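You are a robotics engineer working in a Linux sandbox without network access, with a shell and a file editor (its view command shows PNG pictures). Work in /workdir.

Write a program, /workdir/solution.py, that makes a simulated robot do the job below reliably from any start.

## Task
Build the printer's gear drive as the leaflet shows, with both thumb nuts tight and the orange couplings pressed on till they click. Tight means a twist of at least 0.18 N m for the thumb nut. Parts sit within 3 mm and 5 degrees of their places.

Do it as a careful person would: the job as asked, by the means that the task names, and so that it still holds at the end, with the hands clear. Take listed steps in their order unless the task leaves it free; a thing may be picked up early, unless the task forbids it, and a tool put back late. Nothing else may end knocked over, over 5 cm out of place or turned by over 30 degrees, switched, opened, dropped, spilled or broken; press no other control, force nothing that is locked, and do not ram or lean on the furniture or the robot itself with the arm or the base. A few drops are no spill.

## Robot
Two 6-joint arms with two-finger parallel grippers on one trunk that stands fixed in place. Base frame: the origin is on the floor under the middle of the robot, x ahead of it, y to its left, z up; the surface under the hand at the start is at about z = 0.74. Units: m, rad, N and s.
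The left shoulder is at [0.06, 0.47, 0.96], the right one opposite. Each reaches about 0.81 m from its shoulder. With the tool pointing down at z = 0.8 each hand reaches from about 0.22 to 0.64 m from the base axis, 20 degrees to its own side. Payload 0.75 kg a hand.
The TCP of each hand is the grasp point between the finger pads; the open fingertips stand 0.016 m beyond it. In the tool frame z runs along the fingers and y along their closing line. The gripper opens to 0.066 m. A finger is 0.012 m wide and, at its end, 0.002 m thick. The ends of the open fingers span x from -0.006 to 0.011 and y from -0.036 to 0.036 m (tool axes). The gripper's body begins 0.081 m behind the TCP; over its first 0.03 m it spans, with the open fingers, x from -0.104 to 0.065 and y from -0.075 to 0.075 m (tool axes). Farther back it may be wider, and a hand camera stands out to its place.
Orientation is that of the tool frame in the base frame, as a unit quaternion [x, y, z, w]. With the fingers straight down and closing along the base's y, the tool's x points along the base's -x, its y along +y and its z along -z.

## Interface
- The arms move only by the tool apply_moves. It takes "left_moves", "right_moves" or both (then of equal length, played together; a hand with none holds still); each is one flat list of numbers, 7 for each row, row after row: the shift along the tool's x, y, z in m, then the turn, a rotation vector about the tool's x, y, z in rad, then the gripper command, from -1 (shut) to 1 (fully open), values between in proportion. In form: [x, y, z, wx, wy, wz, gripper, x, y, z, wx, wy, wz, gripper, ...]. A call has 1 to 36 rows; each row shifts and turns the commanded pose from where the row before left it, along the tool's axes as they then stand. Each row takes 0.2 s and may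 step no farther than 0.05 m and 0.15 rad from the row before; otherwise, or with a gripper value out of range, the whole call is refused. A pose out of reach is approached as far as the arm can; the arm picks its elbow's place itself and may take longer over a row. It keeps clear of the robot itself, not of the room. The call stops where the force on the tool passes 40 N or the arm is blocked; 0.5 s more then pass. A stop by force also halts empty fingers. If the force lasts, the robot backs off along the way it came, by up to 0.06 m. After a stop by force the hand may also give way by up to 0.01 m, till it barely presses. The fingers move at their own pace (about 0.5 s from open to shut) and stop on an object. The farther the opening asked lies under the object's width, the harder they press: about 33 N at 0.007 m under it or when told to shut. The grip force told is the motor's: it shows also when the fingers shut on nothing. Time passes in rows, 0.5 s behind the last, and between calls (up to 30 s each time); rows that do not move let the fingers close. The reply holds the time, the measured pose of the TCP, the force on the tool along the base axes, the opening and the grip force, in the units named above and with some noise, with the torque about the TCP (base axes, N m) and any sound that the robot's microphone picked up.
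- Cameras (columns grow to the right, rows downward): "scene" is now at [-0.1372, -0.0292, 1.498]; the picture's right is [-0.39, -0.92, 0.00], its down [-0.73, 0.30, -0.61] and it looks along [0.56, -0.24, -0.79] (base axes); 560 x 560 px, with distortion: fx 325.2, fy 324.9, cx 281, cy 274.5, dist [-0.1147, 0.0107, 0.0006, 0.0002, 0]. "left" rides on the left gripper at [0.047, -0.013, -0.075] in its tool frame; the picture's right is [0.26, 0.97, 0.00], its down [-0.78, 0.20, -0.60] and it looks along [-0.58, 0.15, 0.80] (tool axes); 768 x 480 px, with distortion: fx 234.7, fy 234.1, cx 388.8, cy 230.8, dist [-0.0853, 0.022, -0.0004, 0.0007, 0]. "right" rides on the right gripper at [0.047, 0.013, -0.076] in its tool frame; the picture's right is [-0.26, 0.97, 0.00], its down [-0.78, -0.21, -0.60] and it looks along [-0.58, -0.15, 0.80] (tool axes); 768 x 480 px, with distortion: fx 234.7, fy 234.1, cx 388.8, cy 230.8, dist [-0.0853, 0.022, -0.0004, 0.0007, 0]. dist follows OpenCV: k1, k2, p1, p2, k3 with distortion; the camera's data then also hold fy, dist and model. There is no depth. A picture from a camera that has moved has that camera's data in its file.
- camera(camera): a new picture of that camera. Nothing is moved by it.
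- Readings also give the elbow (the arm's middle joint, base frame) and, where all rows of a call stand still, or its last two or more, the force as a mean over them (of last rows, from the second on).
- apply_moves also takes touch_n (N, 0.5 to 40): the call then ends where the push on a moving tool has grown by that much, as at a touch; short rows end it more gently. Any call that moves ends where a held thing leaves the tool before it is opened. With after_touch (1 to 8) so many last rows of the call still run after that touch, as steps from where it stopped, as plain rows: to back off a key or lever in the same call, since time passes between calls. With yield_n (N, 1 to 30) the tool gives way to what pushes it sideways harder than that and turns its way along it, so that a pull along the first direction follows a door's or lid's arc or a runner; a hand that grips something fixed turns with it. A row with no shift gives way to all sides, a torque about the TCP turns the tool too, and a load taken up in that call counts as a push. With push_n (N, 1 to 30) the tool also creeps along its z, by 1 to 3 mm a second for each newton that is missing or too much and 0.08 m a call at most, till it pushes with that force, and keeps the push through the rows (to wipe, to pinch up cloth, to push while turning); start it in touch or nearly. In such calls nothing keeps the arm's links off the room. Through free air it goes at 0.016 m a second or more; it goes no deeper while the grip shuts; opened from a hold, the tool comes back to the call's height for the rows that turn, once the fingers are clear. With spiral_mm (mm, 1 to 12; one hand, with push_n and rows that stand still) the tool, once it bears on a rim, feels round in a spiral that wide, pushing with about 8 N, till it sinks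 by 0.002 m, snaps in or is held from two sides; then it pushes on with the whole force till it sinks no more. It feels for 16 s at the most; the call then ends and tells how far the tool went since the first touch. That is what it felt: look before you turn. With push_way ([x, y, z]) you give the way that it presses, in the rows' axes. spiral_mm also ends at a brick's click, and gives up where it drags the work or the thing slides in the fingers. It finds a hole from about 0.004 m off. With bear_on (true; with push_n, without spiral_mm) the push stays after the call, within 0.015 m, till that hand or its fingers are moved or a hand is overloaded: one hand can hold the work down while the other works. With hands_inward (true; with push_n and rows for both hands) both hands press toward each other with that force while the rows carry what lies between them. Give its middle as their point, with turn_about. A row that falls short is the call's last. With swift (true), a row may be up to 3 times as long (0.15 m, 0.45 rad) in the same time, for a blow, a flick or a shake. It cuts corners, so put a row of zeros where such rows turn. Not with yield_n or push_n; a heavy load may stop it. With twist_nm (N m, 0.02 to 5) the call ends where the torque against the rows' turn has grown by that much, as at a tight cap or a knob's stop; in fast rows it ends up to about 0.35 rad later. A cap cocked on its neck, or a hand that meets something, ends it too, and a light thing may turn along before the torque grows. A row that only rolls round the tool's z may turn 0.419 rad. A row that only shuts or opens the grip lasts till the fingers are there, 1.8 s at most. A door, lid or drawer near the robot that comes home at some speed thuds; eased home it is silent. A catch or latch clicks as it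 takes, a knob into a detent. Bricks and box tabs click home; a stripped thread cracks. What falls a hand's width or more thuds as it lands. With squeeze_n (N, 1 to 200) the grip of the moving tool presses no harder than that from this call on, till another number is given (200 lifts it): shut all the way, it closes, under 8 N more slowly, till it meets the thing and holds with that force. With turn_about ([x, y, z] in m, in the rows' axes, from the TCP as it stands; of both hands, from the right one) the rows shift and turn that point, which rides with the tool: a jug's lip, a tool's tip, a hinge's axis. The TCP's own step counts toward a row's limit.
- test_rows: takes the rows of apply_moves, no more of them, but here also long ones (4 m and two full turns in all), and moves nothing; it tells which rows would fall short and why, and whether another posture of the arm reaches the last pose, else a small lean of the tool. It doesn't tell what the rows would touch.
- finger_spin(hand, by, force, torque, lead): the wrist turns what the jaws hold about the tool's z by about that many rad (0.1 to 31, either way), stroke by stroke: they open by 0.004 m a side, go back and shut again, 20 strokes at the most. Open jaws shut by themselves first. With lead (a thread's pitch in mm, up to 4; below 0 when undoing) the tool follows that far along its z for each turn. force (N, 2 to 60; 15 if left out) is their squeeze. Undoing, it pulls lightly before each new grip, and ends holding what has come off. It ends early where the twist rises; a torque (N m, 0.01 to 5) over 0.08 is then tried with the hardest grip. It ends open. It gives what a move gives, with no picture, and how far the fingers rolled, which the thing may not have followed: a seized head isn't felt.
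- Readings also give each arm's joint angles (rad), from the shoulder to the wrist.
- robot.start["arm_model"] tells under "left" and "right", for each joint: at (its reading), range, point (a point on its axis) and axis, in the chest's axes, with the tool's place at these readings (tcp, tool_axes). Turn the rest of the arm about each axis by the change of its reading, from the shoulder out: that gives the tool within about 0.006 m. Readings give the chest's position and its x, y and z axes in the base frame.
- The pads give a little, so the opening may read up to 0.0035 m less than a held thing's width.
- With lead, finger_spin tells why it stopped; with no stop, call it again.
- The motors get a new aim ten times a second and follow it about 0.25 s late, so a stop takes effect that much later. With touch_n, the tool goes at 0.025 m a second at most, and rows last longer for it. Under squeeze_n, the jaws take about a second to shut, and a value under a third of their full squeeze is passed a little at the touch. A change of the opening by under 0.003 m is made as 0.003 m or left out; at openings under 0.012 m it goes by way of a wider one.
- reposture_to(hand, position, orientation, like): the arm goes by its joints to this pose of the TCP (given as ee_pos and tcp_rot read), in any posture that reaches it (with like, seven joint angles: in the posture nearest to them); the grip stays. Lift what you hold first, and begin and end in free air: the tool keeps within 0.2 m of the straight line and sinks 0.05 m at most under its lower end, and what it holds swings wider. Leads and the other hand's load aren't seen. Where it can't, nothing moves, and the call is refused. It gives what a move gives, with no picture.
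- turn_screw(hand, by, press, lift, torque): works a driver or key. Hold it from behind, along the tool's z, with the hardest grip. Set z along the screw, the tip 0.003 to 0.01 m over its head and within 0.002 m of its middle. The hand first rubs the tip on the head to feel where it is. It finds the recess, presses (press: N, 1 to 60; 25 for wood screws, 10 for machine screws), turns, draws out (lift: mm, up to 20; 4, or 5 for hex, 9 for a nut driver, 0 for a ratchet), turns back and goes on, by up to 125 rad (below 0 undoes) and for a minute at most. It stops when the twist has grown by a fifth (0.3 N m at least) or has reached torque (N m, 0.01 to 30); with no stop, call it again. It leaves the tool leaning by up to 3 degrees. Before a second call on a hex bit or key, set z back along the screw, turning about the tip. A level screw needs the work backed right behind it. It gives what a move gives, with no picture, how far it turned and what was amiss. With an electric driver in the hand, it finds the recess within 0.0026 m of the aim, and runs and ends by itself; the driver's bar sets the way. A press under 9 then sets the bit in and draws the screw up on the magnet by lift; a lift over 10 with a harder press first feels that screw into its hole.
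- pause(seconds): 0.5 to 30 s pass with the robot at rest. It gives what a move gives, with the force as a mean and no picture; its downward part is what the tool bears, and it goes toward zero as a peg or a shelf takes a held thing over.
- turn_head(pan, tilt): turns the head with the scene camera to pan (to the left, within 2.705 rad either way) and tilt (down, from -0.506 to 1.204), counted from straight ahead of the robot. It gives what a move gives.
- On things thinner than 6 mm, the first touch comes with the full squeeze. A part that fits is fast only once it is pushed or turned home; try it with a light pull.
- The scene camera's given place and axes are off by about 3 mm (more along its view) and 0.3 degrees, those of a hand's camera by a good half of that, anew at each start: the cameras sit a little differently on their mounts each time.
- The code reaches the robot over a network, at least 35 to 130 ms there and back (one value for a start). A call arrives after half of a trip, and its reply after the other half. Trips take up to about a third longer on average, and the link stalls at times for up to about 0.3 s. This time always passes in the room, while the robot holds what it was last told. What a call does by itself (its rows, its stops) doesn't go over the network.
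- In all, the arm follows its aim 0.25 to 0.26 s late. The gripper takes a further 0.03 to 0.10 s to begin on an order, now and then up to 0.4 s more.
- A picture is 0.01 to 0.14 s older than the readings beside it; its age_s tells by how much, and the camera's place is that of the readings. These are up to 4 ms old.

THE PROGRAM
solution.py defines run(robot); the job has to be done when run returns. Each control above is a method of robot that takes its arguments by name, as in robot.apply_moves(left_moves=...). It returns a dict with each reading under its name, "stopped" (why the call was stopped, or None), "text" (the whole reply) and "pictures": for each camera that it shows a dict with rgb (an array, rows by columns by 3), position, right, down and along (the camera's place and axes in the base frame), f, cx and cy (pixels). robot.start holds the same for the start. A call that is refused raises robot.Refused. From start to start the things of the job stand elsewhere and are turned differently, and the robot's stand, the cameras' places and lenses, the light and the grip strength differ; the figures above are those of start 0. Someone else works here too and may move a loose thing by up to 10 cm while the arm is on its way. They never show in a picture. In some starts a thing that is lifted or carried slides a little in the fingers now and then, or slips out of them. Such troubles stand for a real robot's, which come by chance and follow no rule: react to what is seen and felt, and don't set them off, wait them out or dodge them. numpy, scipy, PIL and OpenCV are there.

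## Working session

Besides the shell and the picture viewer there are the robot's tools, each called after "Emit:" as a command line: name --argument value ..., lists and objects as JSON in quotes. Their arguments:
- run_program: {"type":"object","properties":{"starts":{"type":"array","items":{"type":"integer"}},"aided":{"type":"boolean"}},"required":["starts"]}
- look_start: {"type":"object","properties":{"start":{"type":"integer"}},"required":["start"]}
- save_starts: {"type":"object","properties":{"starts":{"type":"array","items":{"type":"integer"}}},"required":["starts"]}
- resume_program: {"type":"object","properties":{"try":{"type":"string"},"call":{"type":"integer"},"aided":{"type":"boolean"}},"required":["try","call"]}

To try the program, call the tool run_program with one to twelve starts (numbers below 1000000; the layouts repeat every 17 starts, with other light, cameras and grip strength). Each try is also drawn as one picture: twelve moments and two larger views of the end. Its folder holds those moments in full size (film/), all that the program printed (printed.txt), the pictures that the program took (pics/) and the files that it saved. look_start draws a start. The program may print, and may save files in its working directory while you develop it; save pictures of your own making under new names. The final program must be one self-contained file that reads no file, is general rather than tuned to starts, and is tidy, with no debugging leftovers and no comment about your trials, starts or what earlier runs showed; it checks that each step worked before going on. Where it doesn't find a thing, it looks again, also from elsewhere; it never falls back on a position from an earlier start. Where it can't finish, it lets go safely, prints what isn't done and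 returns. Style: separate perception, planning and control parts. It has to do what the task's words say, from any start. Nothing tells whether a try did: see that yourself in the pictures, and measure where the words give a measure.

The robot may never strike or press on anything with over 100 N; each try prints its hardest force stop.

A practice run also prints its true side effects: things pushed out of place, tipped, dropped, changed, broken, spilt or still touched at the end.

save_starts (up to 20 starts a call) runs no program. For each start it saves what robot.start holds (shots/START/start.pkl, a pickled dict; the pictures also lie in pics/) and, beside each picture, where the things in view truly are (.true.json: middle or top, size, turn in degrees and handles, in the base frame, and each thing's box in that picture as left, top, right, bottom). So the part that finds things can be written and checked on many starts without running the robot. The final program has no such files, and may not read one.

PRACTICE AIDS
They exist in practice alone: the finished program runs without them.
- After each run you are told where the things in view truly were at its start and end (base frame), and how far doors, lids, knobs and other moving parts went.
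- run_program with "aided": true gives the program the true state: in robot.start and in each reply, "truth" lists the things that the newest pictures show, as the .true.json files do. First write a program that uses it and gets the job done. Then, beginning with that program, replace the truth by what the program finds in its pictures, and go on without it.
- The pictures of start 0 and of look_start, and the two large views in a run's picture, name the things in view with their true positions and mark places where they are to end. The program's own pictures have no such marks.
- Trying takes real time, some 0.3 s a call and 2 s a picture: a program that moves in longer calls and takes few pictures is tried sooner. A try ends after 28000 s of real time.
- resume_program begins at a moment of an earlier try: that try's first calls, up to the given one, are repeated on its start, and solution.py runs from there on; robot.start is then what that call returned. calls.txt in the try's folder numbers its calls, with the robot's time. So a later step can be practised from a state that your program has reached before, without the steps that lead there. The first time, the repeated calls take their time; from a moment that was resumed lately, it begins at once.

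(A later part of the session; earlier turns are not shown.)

```bash
cd /workdir; cat src/62_grasps.py src/70_arm.py
```

```text
# ---- how to hold the hand

APPROACH_PLAY = 18 * MM
RELEASE_PLAY = 10 * MM
LEAST_CLEARANCE = 3 * MM
AMPLE_CLEARANCE = 14 * MM
LEAST_SPARE_REACH = 14 * MM
LEAST_WRIST_BEND = 0.3
LEANS = np.array([0, 8, 15, 22, 28, 32, 36, 39, 42, 45, -15, -30]) * DEG


def hand_points(opening):
    """Points on the outside of the hand, in the tool's frame."""
    finger = []
    for z in np.arange(FINGER_SECTIONS[0, 0], FINGER_SECTIONS[-1, 0], -4):
        back, front, inner, outer = (np.interp(-z, -FINGER_SECTIONS[:, 0], column) for column in FINGER_SECTIONS.T[1:])
        finger.append(box_corners(np.linspace(back, front, 5), (inner, outer), (z,)) * MM)
    body = [box_corners(np.linspace(*xs, 4), np.linspace(*ys, (ys[1] - ys[0]) // 14), zs) * MM
            for xs, ys, zs in HAND_BOXES]
    return np.vstack([finger_points(np.vstack(finger), side, opening) for side in (-1, 1)] + body)


@dataclass
class Stance:
    """How the hand stands to a part: the way its camera faces, its lean, and the room it then has."""
    heading: float
    lean: float
    clearance: float = 0.0

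    def on(self, kind, foot):
        """The tool's pose with the fingertips on a part that stands upright with its foot there."""
        axes = hand_axes(self.heading, self.lean)
        tips = np.array([kind.grip_x * MM + 8 * MM * np.sin(self.lean), 0, FINGERTIP_Z])
        return make_pose(foot + UP * kind.tip_height * MM - axes @ tips, axes)

    def way_out(self, kind, foot):
        """The step that raises the hand by one: straight up, or back along the fingers from under the stand."""
        fingers = hand_axes(self.heading, self.lean)[:, 2]
        return fingers / fingers[2] if foot[0] < STAND_FRONT + kind.radius + 15 * MM else UP


def reaches(chain, pose, spare=3 * MM):
    if chain.spare_reach(pose) < spare:
        return False
    joints = chain.posture(pose)
    return (np.abs(pose_error(pose, chain.pose(joints))).max() < 1e-3 and joints[4] > LEAST_WRIST_BEND
            and np.all((joints > chain.limits[:, 0] + 0.04) & (joints < chain.limits[:, 1] - 0.04)))


def best_stance(chain, layout, kind, foot, leans, without=(), headings=None, play=APPROACH_PLAY):
    """The most natural stance that reaches a part and leaves the hand room. None if none reaches it."""
    outward = heading_to(chain.shoulder, foot)
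    headings = outward + np.arange(-150, 151, 10) * DEG if headings is None else headings
    points = hand_points(kind.grip_width + play)
    options = []
    for stance in (Stance(heading, lean) for lean in leans for heading in headings):
        pose = stance.on(kind, foot)
        if chain.spare_reach(raised(pose, 30 * MM)) > 0:
            stance.clearance = layout.clearance(transform(pose, points), without).min()
            cost = (max(AMPLE_CLEARANCE - stance.clearance, 0) / MM + 50 * (stance.clearance < LEAST_CLEARANCE)
                    + 0.25 * abs(stance.lean) / DEG + 0.03 * abs(wrap(stance.heading - outward)) / DEG
                    + 0.1 * max(0.025 - chain.spare_reach(pose), 0) / MM)
            options.append((cost, stance, pose))
    options.sort(key=lambda option: option[0])
    return next((stance for _, stance, pose in options if reaches(chain, pose)), None)


def has_room(stance):
    return stance is not None and stance.clearance >= LEAST_CLEARANCE


def seat_stance(chain, layout, seat):
    """The upright stance for a seat, facing across the plate so that the camera sees its edges."""
    foot = (layout.plate @ seat.pose)[:3, 3]
    across = layout.plate[:3, 1] * np.sign(layout.plate[:3, 1] @ (foot - chain.shoulder))
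    spread = np.arange(-60, 61, 10) if seat.kind not in (NUT, COUPLING) else np.zeros(1)
    own_pins = [other for other in PINNED_SEATS if other.place == seat.place]
    return best_stance(chain, layout, seat.kind, foot, [0], own_pins,
                       heading_to((0, 0), across) + spread * DEG, RELEASE_PLAY)


def handle_stance(chain, layout):
    """The stance in which the fingers close on the plate's two middle pins, and the point between these."""
    first, second = (transform(layout.plate, np.r_[seat.place, 0] * MM) for seat in HANDLE_SEATS)
    headings = heading_to(first, second) + np.array([-90, 90]) * DEG
    return best_stance(chain, layout, HANDLE, (first + second) / 2, LEANS[:4], HANDLE_SEATS, headings)


@dataclass
class CoverGrip:
    """A hold on the lying cover, with the camera facing along it: across it, or on its flange at edge -1 or 1."""
    turn: float
    edge: int = 0
    lean: float = 0.0

    @property
    def kind(self):
        return FLANGE if self.edge else COVER

    @property
    def opening(self):
        return min(self.kind.grip_width + APPROACH_PLAY, FULL_OPENING)

    def on(self, cover):
        """The tool's pose on a cover that lies there."""
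        foot = transform(at_height(cover, TABLE_Z), np.array([0, self.edge * (COVER_HALF[1] - MM), 0]))
        return Stance(yaw_of(cover) + self.turn, self.lean).on(self.kind, foot)

    def room(self, chain, layout, cover):
        """The room that the hand has there; below zero if the arm does not reach it."""
        pose = self.on(cover)
        if chain.spare_reach(raised(pose, 70 * MM)) < 0 or not reaches(chain, pose):
            return -1.0
        return replace(layout, cover=None).clearance(transform(pose, hand_points(self.opening))).min()


def fitting_grip(chain, layout, cover, least=LEAST_CLEARANCE):
    """The grip across the cover that can also hold it over the plate, the right way round. None if there is none."""
    options = []
    for grip in (CoverGrip(0), CoverGrip(np.pi)):
        put = make_pose(transform(layout.plate, UP * 0.07), hand_axes(yaw_of(layout.plate) + grip.turn))
        if grip.room(chain, layout, cover) >= least and reaches(chain, put):
            options.append((sum(abs(chain.posture(pose)[5]) for pose in (grip.on(cover), put)), grip))
    return min(options, key=lambda option: option[0])[1] if options else None


def seated_grip(chain, plate):
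    """The tool's pose across the cover that lies on this plate."""
    foot = transform(plate @ COVER_SEAT, -UP * COVER_THICKNESS)
    poses = [Stance(yaw_of(plate) + turn, 0).on(COVER, foot) for turn in (0, np.pi)]
    return min(poses, key=lambda pose: abs(chain.posture(pose)[5]))


# ---- where to put things

SPOTS = box_corners(np.arange(0.26, 0.60, 0.01), np.arange(-0.70, 0.14, 0.01), (TABLE_Z,))


def choose_spot(chains, side, layout, part, lean, lane=()):
    """Where that arm can stand the part, with that lean, for the right hand to take it upright.

    The lane holds poses of the plate that have to stay clear. Gives the spot and the stance, or None."""
    room = np.minimum(layout.clearance(SPOTS, [part]), layout.foreign_distance(SPOTS) - 10 * MM)
    for pose in lane:
        room = np.minimum(room, sheet_distance(pose, PLATE_HALF, SPOTS))
    room = np.minimum(room, sheet_distance(layout.plate, PLATE_HALF, SPOTS) - 20 * MM) - part.kind.radius
    distances = {name: np.linalg.norm((SPOTS - chain.shoulder)[:, :2], axis=1) for name, chain in chains.items()}
    stretch = distances[side] - chains[side].hand_length * np.sin(lean)
    usable = ((room > 12 * MM) & (layout.on_mat(SPOTS) > part.kind.radius + 4 * MM)
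              & (distances["right"] > 0.3) & (distances["right"] < 0.565) & (stretch < 0.575))
    cost = np.linalg.norm(SPOTS[:, :2] - part.place, axis=1) + 8 * np.maximum(40 * MM - room, 0)
    for spot in SPOTS[usable][np.argsort(cost[usable])][:120:3]:
        stance = best_stance(chains[side], layout, part.kind, spot, [lean], [part])
        if has_room(stance) and has_room(best_stance(chains["right"], layout, part.kind, spot, [0], [part])):
            return spot, stance
    return None


def spot_look(spot, stance):
    """The pose from which the camera sees a spot past the part in the fingers."""
    axes = hand_axes(stance.heading, stance.lean)
    return make_pose(spot - axes @ (np.array([50, 0, 200]) * MM), axes)


@dataclass
class Transfer:
    """One arm takes a part where it stands, and stands it on a better spot."""
    side: str
    take: Stance
    spot: np.ndarray
    put: Stance


def plan_transfer(chains, layout, part, lane=(), without=()):
    """The least leaning transfer that brings a part to where the right hand can take it upright, or None."""
    options = []
    for side, chain in chains.items():
        leans = list(LEANS)
        while leans:
            take = best_stance(chain, layout, part.kind, part.pose[:3, 3], leans, [part, *without])
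            if not has_room(take):
                break
            goal = choose_spot(chains, side, layout, part, take.lean, lane)
            if goal:
                options.append(Transfer(side, take, *goal))
                break
            leans.remove(take.lean)
    return min(options, default=None, key=lambda option: abs(option.take.lean) / DEG + 12 * (option.side == "left")
               + 2 * max(AMPLE_CLEARANCE - option.take.clearance, 0) / MM)


def plan_cover_transfer(chains, layout):
    """An arm, its grip on a flange, and a place to which it can carry the cover so that it can be fitted, or None."""
    grips = [(side, CoverGrip(turn, edge, lean)) for lean in LEANS[:8] for side in chains
             for edge in (-1, 1) for turn in (0, np.pi)]
    grips = [(side, grip) for side, grip in grips if grip.room(chains[side], layout, layout.cover) > LEAST_CLEARANCE]
    area = box_corners(np.linspace(-1, 1, 22) * COVER_HALF[0], np.linspace(-1, 1, 6) * COVER_HALF[1], (0,))
    spots = SPOTS[np.argsort(np.linalg.norm(SPOTS - layout.cover[:3, 3], axis=1))][::2]
    for spot in spots if grips else ():
        goal = level_pose(*spot[:2], layout.cover[2, 3], yaw_of(layout.cover))
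        taken = transform(goal, area)
        if (min(replace(layout, cover=None).clearance(taken).min(), layout.on_mat(taken).min()) > 15 * MM
                and fitting_grip(chains["right"], layout, goal, 10 * MM)):
            for side, grip in grips:
                if grip.room(chains[side], layout, goal) > 8 * MM:
                    return side, grip, goal
    return None


def plate_in_reach(chain, plate, spare):
    """Whether the upright hand gets over both studs."""
    hands = [make_pose(np.r_[stud[:2], TRAVEL_Z], hand_axes(0)) for stud in transform(plate, np.c_[STUDS, (0, 0)] * MM)]
    return all(chain.spare_reach(hand) > spare and np.linalg.norm((hand[:3, 3] - chain.shoulder)[:2]) > 0.3
               for hand in hands)


def upright_stance(chain, layout, part):
    """The stance in which the arm takes a part upright, or None if it can't."""
    stance = best_stance(chain, layout, part.kind, part.pose[:3, 3], [0], [part])
    return stance if has_room(stance) else None


def slide_lanes(chain, layout):
    """The lanes along which the plate can be slid to within the arm's reach, the easiest first.

    Each comes with the parts that stand in its way. The empty lane leaves the plate where it is."""
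    options = [(0, [], [])] if plate_in_reach(chain, layout.plate, LEAST_SPARE_REACH) else []
    for shift in box_corners(np.arange(-0.16, 0.05, 0.01), np.arange(-0.26, 0.10, 0.01), (0,)):
        goal = shifted(layout.plate, shift)
        if not plate_in_reach(chain, goal, LEAST_SPARE_REACH + 12 * MM):
            continue
        lane = [blend(layout.plate, goal, share) for share in np.linspace(0.2, 1, 5)]
        rim = np.vstack([transform(pose, PLATE_OUTLINE[0][::3]) for pose in lane])
        gap = min(layout.foreign_distance(rim).min(), rim[:, 0].min() - STAND_FRONT - 0.08,
                  sheet_distance(layout.cover, COVER_HALF, rim).min())
        in_way = [part for part in layout.parts if part.kind.radius + 20 * MM >
                  min(sheet_distance(pose, PLATE_HALF, part.place) for pose in lane[1:])]
        if gap > 12 * MM:
            options.append((np.linalg.norm(shift) + 0.015 * len(in_way) + 3 * max(35 * MM - gap, 0), lane, in_way))
    return [option[1:] for option in sorted(options, key=lambda option: option[0])]


def fetching_room(chains, layout, part):
    """The room that the hand has when it fetches the part; below zero if it can't."""
    stance = upright_stance(chains["right"], layout, part)
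    transfer = None if stance else plan_transfer(chains, layout, part)
    return stance.clearance if stance else transfer.take.clearance if transfer else -1.0


def plan_slide(chains, layout):
    """The easiest lane that also leaves room to fetch every part, with the parts in its way. None if there is none."""
    lanes = slide_lanes(chains["right"], layout)
    finished = replace(layout, parts=[], filled=ALL_SEATS, covered=True)
    no_plate = replace(finished, plate=shifted(layout.plate, (2, 0, 0)))
    needs = {part: min(9 * MM, fetching_room(chains, no_plate, part) - MM)
             for part in sorted(layout.parts, key=lambda part: -part.place[0])}
    for lane, in_way in lanes[:60]:
        later = replace(finished, plate=lane[-1] if lane else layout.plate)
        if all(fetching_room(chains, later, part) >= need for part, need in needs.items() if part not in in_way):
            return lane, in_way
    return lanes[0] if lanes else None
# =============================================================================
# Control: one arm with its gripper and camera
# =============================================================================

class Arm:
    """Moves one arm to true poses in the room, in spite of its soft joints and the offsets in its readings."""

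    ROW_SHIFT = 0.049
    ROW_TURN = 0.12
    MAX_ROWS = 36
    # How far the aim of each joint has to lead it before the joint gives way to friction.
    SLACK = np.array([2.5, 13.0, 5.0, 2.5, 2.5, 2.0]) * 1e-3
    STIFFNESS = np.array([43, 265, 227, 10.4, 37, 10.4])
    # A sinking hand that lags its aim by this much more than friction explains is pressing on something.
    TOUCH_LAG = 7 * MM

    def __init__(self, robot, side):
        self.robot, self.side = robot, side
        start = robot.start
        chest = make_pose(start["chest position"], nearest_rotation(np.transpose(start["chest axes"])))
        self.told = Chain(start["arm_model"][side], chest)
        self._take(start)
        mount = inverse(self.told.pose(self.joints)) @ View(start["pictures"][side]).read_pose
        self.calibration = Calibration(self.told, mount)
        self.grip = 1.0
        self.sag = np.zeros(6)
        self._lose_aim()

    # ---- readings

    def _take(self, reading):
        """Keeps a reading. The joint angles are made finer by the tool's position, which is told more exactly."""
        self.reading = reading
        joints = np.array(reading[self.side + "_joint angles"])[Chain.JOINTS]
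        pose, jacobian = self.told.forward(joints)
        miss = np.array(reading[self.side + "_ee_pos"]) - pose[:3, 3]
        rows = jacobian[:3]
        self.joints = joints + rows.T @ np.linalg.solve(rows @ rows.T + 0.01 * np.eye(3), miss)

    @property
    def chain(self):
        return self.calibration.chain

    @property
    def pose(self):
        return self.chain.pose(self.joints)

    @property
    def opening(self):
        return self.reading[self.side + "_width"]

    @property
    def force(self):
        return np.array(self.reading[self.side + "_wrist_force"])

    @property
    def twist(self):
        """The torque that resists a clockwise turn of the hand, as seen from above."""
        return self.reading[self.side + "_wrist_torque"][2]

    @property
    def heard(self):
        return str(self.reading.get("heard") or "")

    def view_of(self, picture):
        view = View(picture)
        pose, jacobian = self.told.forward(self.joints)
        miss = pose_error(view.read_pose @ inverse(self.calibration.told_mount), pose)
        view.joints = self.joints + np.linalg.solve(jacobian.T @ jacobian + 1e-4 * np.eye(6), jacobian.T @ miss)
        self.calibration.place(view)
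        tool = inverse(self.calibration.mount)
        view.hidden = view.silhouette([transform(tool, solid) for solid in finger_solids(self.opening)], 3)
        return view

    def look(self):
        view = self.view_of(self.robot.camera(camera=self.side)["pictures"][self.side])
        self.joints = view.joints
        return view

    # ---- motion

    def _send(self, aims, **options):
        """Runs rows that take the aim through the given poses, which count in the readings' frame."""
        for first in range(0, len(aims), self.MAX_ROWS):
            path = [self.aim] + aims[first:first + self.MAX_ROWS]
            rows = [float(x) for a, b in zip(path, path[1:]) for x in (*to_twist(inverse(a) @ b), self.grip)]
            try:
                self._take(self.robot.apply_moves(**{self.side + "_moves": rows}, **options))
            except self.robot.Refused as refusal:
                raise Trouble(f"a move of the {self.side} arm was refused: {refusal}") from None
            self.aim = path[-1]
            if self.reading["stopped"]:
                self._lose_aim()
                if "torque grew" not in self.reading["stopped"]:
                    raise Trouble(f"the {self.side} arm {self.reading['stopped']}")
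                break
        return self.reading["stopped"]

    def _lose_aim(self):
        """After a call that chose its own end, the aim lies where the tool is."""
        self.aim = self.told.pose(self.joints)
        self.lead = np.zeros(6)

    @property
    def _bias(self):
        """How far each joint's aim lies from the joint, apart from its lead."""
        return self.told.solve(self.aim, self.joints) - self.joints - self.lead

    def _steps(self, start, end, step):
        change = to_twist(inverse(start) @ end)
        count = max(np.linalg.norm(change[:3]) / step, np.linalg.norm(change[3:]) / self.ROW_TURN)
        count = max(1, int(np.ceil(count - 1e-6)))
        return [blend(start, end, (k + 1) / count) for k in range(count)]

    def _set_grip(self, opening):
        self.grip = float(np.clip(2 * opening / FULL_OPENING - 1, -1, 1))

    def move(self, *poses, step=0.035, rest=0, opening=None, **options):
        """Goes through the poses in straight lines, leading each joint by its slack."""
        if opening is not None:
            self._set_grip(opening)
        aims, start, joints, bias = [], self.pose, self.joints, self._bias
        for pose in poses:
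            for waypoint in self._steps(start, pose, step):
                following = self.chain.solve(waypoint, joints)
                self.lead = np.clip(self.lead + 12 * (following - joints), -self.SLACK, self.SLACK)
                joints = following
                aims += self._steps((aims or [self.aim])[-1], self.told.pose(joints + self.lead + bias), self.ROW_SHIFT)
            start = pose
        return self._send(aims + aims[-1:] * rest, **options)

    def travel(self, goal, height=TRAVEL_Z, **options):
        """Rises, swings over to the goal by its joints, so that the wrist never winds up, and sinks to it."""
        first, last = (self.chain.within_reach(at_height(pose, max(pose[2, 3], height))) for pose in (self.pose, goal))
        begin = self.chain.solve(first, self.joints)
        end = self.chain.posture(last)
        fine = [at_height(self.chain.pose(begin + share * (end - begin)), first[2, 3] + share * (last - first)[2, 3])
                for share in np.linspace(0, 1, 61)]
        path = [first] if first[2, 3] > self.pose[2, 3] + 2 * MM else []
        for pose, following in zip(fine, fine[1:]):
            if len(self._steps((path or [first])[-1], following, 0.035)) > 1:
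                path.append(pose)
        self.move(*path, last, *([goal] if goal[2, 3] < last[2, 3] - MM else []), **options)
        if np.linalg.norm(pose_error(self.told.pose(self.joints), self.aim) * [1, 1, 1, 0.3, 0.3, 0.3]) > 35 * MM:
            self._lose_aim()
            raise Trouble(f"the {self.side} arm did not follow its aim")
        self.sag = self._bias

    def park(self):
        if np.linalg.norm(pose_error(PARKED[self.side], self.pose)[:3]) > 0.04:
            self.travel(PARKED[self.side])

    def ease(self):
        """Takes the aim back to where it would hold the hand in free air, so that the hand no longer presses."""
        self.lead = np.zeros(6)
        self._send(self._steps(self.aim, self.told.pose(self.joints + self.sag), 0.02))

    def _swung(self, pose, shift):
        """The pose after a small shift, whose level part is made by the wrist, as its joints stick least."""
        lever = self.chain.hand_length * pose[:3, 2]
        swing = np.cross(lever, shift * [1, 1, 0]) / (lever @ lever + FINGERTIP_Z * self.chain.hand_length)
        return raised(turn_about(pose[:3, 3] - lever, swing) @ pose, shift[2])

    def nudge(self, shift):
        """Shifts the aim alone. The wrist follows at once, the rest of the arm creeps after it."""
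        self._send(self._steps(self.aim, self._swung(self.aim, shift), 0.02))

    def offset(self, point, frame):
        """Where a point that rides with the tool is, in the frame."""
        return transform(inverse(frame) @ self.pose, point)

    def lower(self, point, frame, level):
        """Lowers a point of the tool along the frame's axis to that level, or till something stops it.

        Gives the height that the point has then."""
        offset, held_back = self.offset(point, frame), 0.0
        while offset[2] > level + MM and held_back < self.TOUCH_LAG:
            step = max(level - offset[2], -2.5 * MM)
            self.move(self._swung(self.pose, frame[:3, :3] @ np.r_[-0.7 * offset[:2], step]))
            before, offset = offset, self.offset(point, frame)
            held_back = max(held_back + offset[2] - before[2] - step, 0)
            print('      lo', offset / MM, held_back / MM, self.force)  # dev
        return offset[2]

    def settle(self, pose, tolerance=0.7 * MM, height_tolerance=1.0 * MM, tries=4):
        """Creeps up on a pose close by till the tool's readings agree with it."""
        for _ in range(tries):
            miss = pose[:3, 3] - self.pose[:3, 3]
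            if np.linalg.norm(miss[:2]) < tolerance and abs(miss[2]) < height_tolerance:
                return True
            self.move(pose)
        return False

    def set_opening(self, opening, **options):
        self._set_grip(opening)
        return self._send([self.aim], **options)

    def push(self, point, *forces):
        """Presses at a point by each of these forces in turn, on top of what it does: each joint leads by its share."""
        jacobian = self.told.forward(self.joints)[1]
        start, aims = self.told.solve(self.aim, self.joints), []
        for force in forces:
            torques = jacobian.T @ np.r_[force, np.cross(point - self.pose[:3, 3], force)]
            aims += self._steps((aims or [self.aim])[-1], self.told.pose(start + torques / self.STIFFNESS), 5 * MM)
        self._send(aims)

    def bear_down(self, point, force):
        """Presses down at a point till about that force is felt."""
        for _ in range(8):
            self.push(point, -3 * UP)
            if self.force[2] > force:
                return

    def roll(self, angle, pace=0.41, pitch=0.0, **options):
        """Turns the last joint, clockwise as seen from above, and follows a thread of that pitch."""
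        count = int(np.ceil(abs(angle) / pace))
        turns = angle * np.arange(1, count + 1) / count
        return self._send([raised(self.aim, -pitch * turn / (2 * np.pi)) @ level_pose(0, 0, 0, turn) for turn in turns],
                          **options)
```

```bash
cd /workdir; cat src/80_job.py
```

```text
# =============================================================================
# The job
# =============================================================================

@dataclass
class Hold:
    """What a hand holds: its kind, its pose in the tool's frame, and the hand's lean to it.

    The refuge is a pose of the tool at which it can be put down. Without one it is let go where it is."""
    arm: Arm
    kind: Kind
    pose: np.ndarray
    refuge: np.ndarray
    lean: float = 0.0

    def tool_at(self, frame, heading):
        """The tool's pose that puts a round part at the frame, with the camera facing the heading."""
        natural = make_pose(axes=hand_axes(heading, self.lean)) @ self.pose
        return frame @ level_pose(0, 0, 0, yaw_of(natural) - yaw_of(frame)) @ inverse(self.pose)

    def offset_from(self, frame):
        """Where the held thing is, in the frame."""
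        return self.arm.offset(self.pose[:3, 3], frame)

    def lower(self, frame, level):
        return self.arm.lower(self.pose[:3, 3], frame, level)


class Bench:
    """Looks the table over, and takes up and puts down what stands on it."""

    BEARING_FORCE = 9.0

    def __init__(self, robot):
        self.arms = {side: Arm(robot, side) for side in ("right", "left")}
        self.layout = None
        self.hold = None
        self.just_mapped = False

    @property
    def chains(self):
        return {side: arm.chain for side, arm in self.arms.items()}

    def use(self, side):
        """Gives one arm, with the other out of its way."""
        self.arms["left" if side == "right" else "right"].park()
        return self.arms[side]

    # ---- looking

    def look_from(self, side, poses):
        arm, views = self.use(side), []
        for pose in poses:
            arm.travel(pose, rest=2, opening=FULL_OPENING)
            views.append(arm.look())
        return views

    def first_survey(self):
        """Calibrates both arms on the plate, and maps the table."""
        plate, views = None, []
        for side, arm in self.arms.items():
            wide = self.look_from(side, SURVEY[side])
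            calibration = arm.calibration
            calibration.finger_mount, _ = locate_fingers(wide, calibration.told_mount, arm.opening)
            calibration.adopt(calibration.values)
            for some in (wide[:2], wide[:1], wide[1:2], wide):
                plate = find_sheet(some, PLATE_HALF, PLATE_Z) if plate is None else plate
            if plate is None:
                raise Trouble("the plate is not in sight")
            close = self.look_from(side, plate_looks(arm.chain, side, plate))
            found = calibrate(calibration, close + wide)
            if found is None:
                raise Trouble(f"the {side} camera's pictures of the plate do not agree")
            print('cal', side, calibration.values / DEG, found[:2, 3] / MM, yaw_of(found) / DEG)  # dev
            plate = found if side == "right" else plate
            views += wide + close
        plate = turned_to_mark(views, plate, PINION)
        if plate is None:
            raise Trouble("the plate's pinion is not in sight")
        self.layout = Layout(plate, None, [], [])
        map_mat(self.layout, views, with_cover=True)

    def survey(self):
        """Maps the table anew, as things may have been moved or dropped."""
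        if self.layout is None:
            return self.first_survey()
        views = self.look_from("left", SURVEY["left"]) + self.look_from("right", SURVEY["right"])
        plate = find_plate(views, self.layout.plate)
        if plate is None:
            raise Trouble("the plate is not in sight")
        self.layout.plate = plate
        for view in self.look_from("right", plate_looks(self.chains["right"], "right", plate)[:2]):
            self.locate_plate(view, roughly_known=True)
            views.append(view)
        map_mat(self.layout, views, with_cover=not self.layout.covered)
        self.just_mapped = True

    def clutter(self, view):
        """The mask of all that may hide the plate's edges in a picture: what is on it, and what is in the hand."""
        layout, hold = self.layout, self.hold
        things = [(seat.kind, layout.plate @ seat.pose) for seat in layout.filled]
        if layout.covered:
            things.append((COVER, layout.plate @ COVER_SEAT))
        if hold:
            things.append((hold.kind, view.pose @ inverse(hold.arm.calibration.mount) @ hold.pose))
        return view.mask_of([solid for kind, pose in things
                             for solid in (cover_solids(pose) if kind is COVER else stack_solids(kind, pose))], 4)

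    def locate_plate(self, view, roughly_known=False):
        """The plate's pose as this picture has it, which is the truest for a hand in this posture."""
        guess, mask = inverse(view.pose) @ self.layout.plate, self.clutter(view)
        if roughly_known:
            fit = fit_plate(view, guess, spread_information([0.02, 0.02, 0.003], [0.02, 0.02, 0.15]),
                            (30, 20, 12, 6, 3, 2, 2), mask)
        else:
            fit = fit_plate(view, guess, spread_information([0.004, 0.004, 0.002], [0.008, 0.008, 0.02]),
                            (10, 6, 3, 2, 2), mask)
        plate = view.pose @ fit.pose
        print('   plate', fit.inliers, fit.expected, to_twist(inverse(self.layout.plate) @ plate) / MM)  # dev
        if fit.inliers < 30 or fit.support < 0.6:
            raise Trouble("the plate is not where it was")
        self.layout.plate = level_pose(*plate[:2, 3], PLATE_Z, yaw_of(plate))
        return plate

    # ---- taking up and putting down

    @staticmethod
    def close_on(arm, kind, goal, way=UP):
        """Lowers the open fingers to the goal and shuts them on a thing of that kind."""
        for height in (12 * MM, 4 * MM, 0):
            arm.move(shifted(goal, way * height))
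            if arm.pose[2, 3] > goal[2, 3] + height + 7 * MM:
                raise Trouble(f"the fingers met something above the {kind.name}")
        opening = arm.opening
        for height in (0, 2.5 * MM):
            arm.settle(shifted(goal, way * height))
            print('   at', pose_error(goal, arm.pose) / MM, arm.force)  # dev
            arm.set_opening(0)
            print('   shut', arm.opening / MM)  # dev
            width = arm.opening + PAD_GIVE
            if abs(width - kind.grip_width) < 2.5 * MM:
                return
            arm.set_opening(opening)
            if width < kind.grip_width:
                break
        raise Trouble(f"the fingers shut to {width / MM:.0f} mm, which does not fit the {kind.name}")

    def pick_up(self, side, part, stance):
        arm, kind = self.use(side), part.kind
        print(' pick', side, kind.name, part.place / MM, stance.heading / DEG, stance.lean / DEG, stance.clearance / MM, arm.reading['clock'])  # dev
        way = stance.way_out(kind, part.place)
        above = way * (kind.height - kind.tip_height * MM + 25 * MM)
        arm.travel(shifted(stance.on(kind, part.pose[:3, 3]), above), rest=2, opening=kind.grip_width + APPROACH_PLAY)
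        place = locate_part(arm.look(), part, self.layout.solids())
        if place is None:
            self.layout.misses.append(part)
            raise Trouble(f"the {kind.name} is not where it was seen")
        part.place = place
        self.close_on(arm, kind, stance.on(kind, part.pose[:3, 3]), way)
        self.hold = Hold(arm, kind, inverse(arm.pose) @ part.pose, arm.pose, stance.lean)
        self.layout.parts.remove(part)
        if side == "right" and stance.lean == 0:
            view = arm.look()
            outline = fit_silhouette(view, view.off_mat, kind, inverse(view.pose) @ part.pose, (6, 3, 2))
            fit = fit_held(view, kind, outline.pose)
            print('   held', self.hold.pose[:3, 3] / MM, outline.inliers, outline.expected, (arm.calibration.mount @ outline.pose)[:3, 3] / MM, fit.inliers, fit.expected, (arm.calibration.mount @ fit.pose)[:3, 3] / MM)  # dev
            self.hold.pose = arm.calibration.mount @ fit.pose
        arm.move(shifted(arm.pose, above))

    def put_down(self, goal):
        """Lowers what is held, with the tool at the goal, till the mat bears it, and lets go."""
        hold, arm = self.hold, self.hold.arm
        arm.travel(raised(goal, 25 * MM))
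        for height in np.array([20, 15, 11, 8, 5, 2.5, 0.5]) * MM:
            arm.move(raised(goal, height))
            if arm.pose[2, 3] > goal[2, 3] + height + 1.5 * MM and arm.force[2] > self.BEARING_FORCE:
                arm.ease()
                break
        print('   put', goal[:2, 3] / MM, pose_error(goal, arm.pose)[:3] / MM, arm.force, arm.opening / MM)  # dev
        if goal is not hold.refuge and arm.pose[2, 3] > goal[2, 3] + 6 * MM:
            raise Trouble(f"the {hold.kind.name} was stopped above the mat")
        stands = arm.pose @ hold.pose
        if hold.kind is FLANGE or hold.kind is COVER:
            self.layout.cover = level_pose(*stands[:2, 3], TABLE_Z + COVER_THICKNESS, yaw_of(stands))
        else:
            self.layout.parts.append(Part(hold.kind, stands[:2, 3], 1.0))
        self.let_go(APPROACH_PLAY)

    def let_go(self, play):
        """Opens the fingers by that play, and raises them clear of what they held."""
        arm, kind = self.hold.arm, self.hold.kind
        arm.set_opening(kind.grip_width + play)
        self.hold = None
        arm.move(raised(arm.pose, kind.height - kind.tip_height * MM + 15 * MM), step=0.02)

    def bring_near(self, part, lane=()):
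        """Stands a part where the right hand can take it upright, clear of the plate's lane."""
        transfer = plan_transfer(self.chains, self.layout, part, lane)
        if transfer is None:
            raise Trouble(f"no hand gets at the {part.kind.name}")
        self.pick_up(transfer.side, part, transfer.take)
        if not self.just_mapped:
            self.check_spot(transfer.spot, transfer.put)
        self.put_down(self.hold.tool_at(make_pose(transfer.spot), transfer.put.heading))

    def check_spot(self, spot, stance):
        """Sees that nothing has come to stand where the held part is to be put."""
        hold, arm, layout = self.hold, self.hold.arm, self.layout
        arm.travel(arm.chain.within_reach(spot_look(spot, stance)), rest=2)
        view = arm.look()
        cells = GRID[(np.linalg.norm(GRID - spot[:2], axis=-1) < hold.kind.radius + 10 * MM)
                     & (layout.on_mat(GRID) > 12 * MM)]
        known = layout.solids() + layout.part_solids() + stack_solids(hold.kind, arm.pose @ hold.pose)
        if not mat_is_bare(view, np.insert(cells, 2, TABLE_Z + 4 * MM, axis=1), known):
            raise Trouble(f"something stands where the {hold.kind.name} was to be put")

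    def fetch(self, kind):
        """Takes a part of that kind upright into the right hand."""
        for _ in range(3):
            parts = [part for part in self.layout.parts if part.kind is kind]
            parts = [part for part in parts if part.weight > 0] or parts
            if not parts:
                raise Trouble(f"no {kind.name} is in sight")
            for part in parts:
                stance = upright_stance(self.chains["right"], self.layout, part)
                if stance:
                    return self.pick_up("right", part, stance)
            self.bring_near(max(parts, key=lambda part: fetching_room(self.chains, self.layout, part)))
        raise Trouble(f"the {kind.name} could not be brought within reach")

    @staticmethod
    def locate_cover(view, guess, shift, turn, reaches):
        """The cover's pose in the room, from a picture and a guess that may be off by that shift and turn."""
        fit = fit_cover(view, inverse(view.pose) @ guess, spread_information(shift, turn), reaches)
        print('   cover', fit.inliers, fit.expected, to_twist(inverse(guess) @ view.pose @ fit.pose) / MM)  # dev
        if fit.inliers < 25 or fit.support < 0.4:
            raise Trouble("the cover is not where it should be")
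        return view.pose @ fit.pose

    def take_cover(self, side, grip):
        arm, layout = self.use(side), self.layout
        print(' take cover', side, layout.cover[:2, 3] / MM, grip, arm.reading['clock'])  # dev
        for height, reaches in ((70 * MM, (14, 8, 4, 2, 2)), (25 * MM, (6, 3, 2, 2))):
            arm.travel(raised(grip.on(layout.cover), height), height=0 if height < 0.05 else TRAVEL_Z, rest=2,
                       opening=grip.opening)
            layout.cover = self.locate_cover(arm.look(), layout.cover, [0.01, 0.01, 1e-5], [1e-4, 1e-4, 0.05], reaches)
        self.close_on(arm, grip.kind, grip.on(layout.cover))
        self.hold = Hold(arm, grip.kind, inverse(arm.pose) @ layout.cover, arm.pose)
        layout.cover = None
        self.check_cover_hold(arm.look(), [0.003, 0.003, 0.001], [0.003, 0.003, 0.03])
        arm.move(raised(arm.pose, 30 * MM), step=0.015)

    def fetch_cover(self):
        """Takes the cover across its flanges into the right hand; if need be, after carrying it into the open."""
        for _ in range(3):
            if self.layout.cover is None:
                raise Trouble("the cover is not in sight")
            grip = fitting_grip(self.chains["right"], self.layout, self.layout.cover)
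            if grip:
                return self.take_cover("right", grip)
            transfer = plan_cover_transfer(self.chains, self.layout)
            if transfer is None:
                break
            side, grip, goal = transfer
            self.take_cover(side, grip)
            self.put_down(grip.on(goal))
        raise Trouble("no hand gets at the cover")

    def check_cover_hold(self, view, shift=1.5 * MM, turn=(0.005, 0.02, 0.01)):
        """Sees how the cover lies in the fingers."""
        hold = self.hold
        tool = view.pose @ inverse(hold.arm.calibration.mount)
        hold.pose = inverse(tool) @ self.locate_cover(view, tool @ hold.pose, shift, turn, (6, 3, 2, 2))

    def free_hands(self):
        """After trouble: puts down what is still held, and raises the hands."""
        hold = self.hold
        if hold:
            hold.arm.ease()
            if hold.arm.opening < hold.kind.grip_width - 6 * MM:
                self.hold = None
            elif hold.refuge is None:
                self.let_go(RELEASE_PLAY)
            else:
                self.put_down(hold.refuge)
        for arm in self.arms.values():
            if arm.pose[2, 3] < TRAVEL_Z - 0.01:
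                arm.ease()
                arm.set_opening(max(arm.opening + RELEASE_PLAY, 0.02) if arm.grip == -1 else arm.opening)
                arm.move(arm.chain.within_reach(at_height(arm.pose, TRAVEL_Z)))
```

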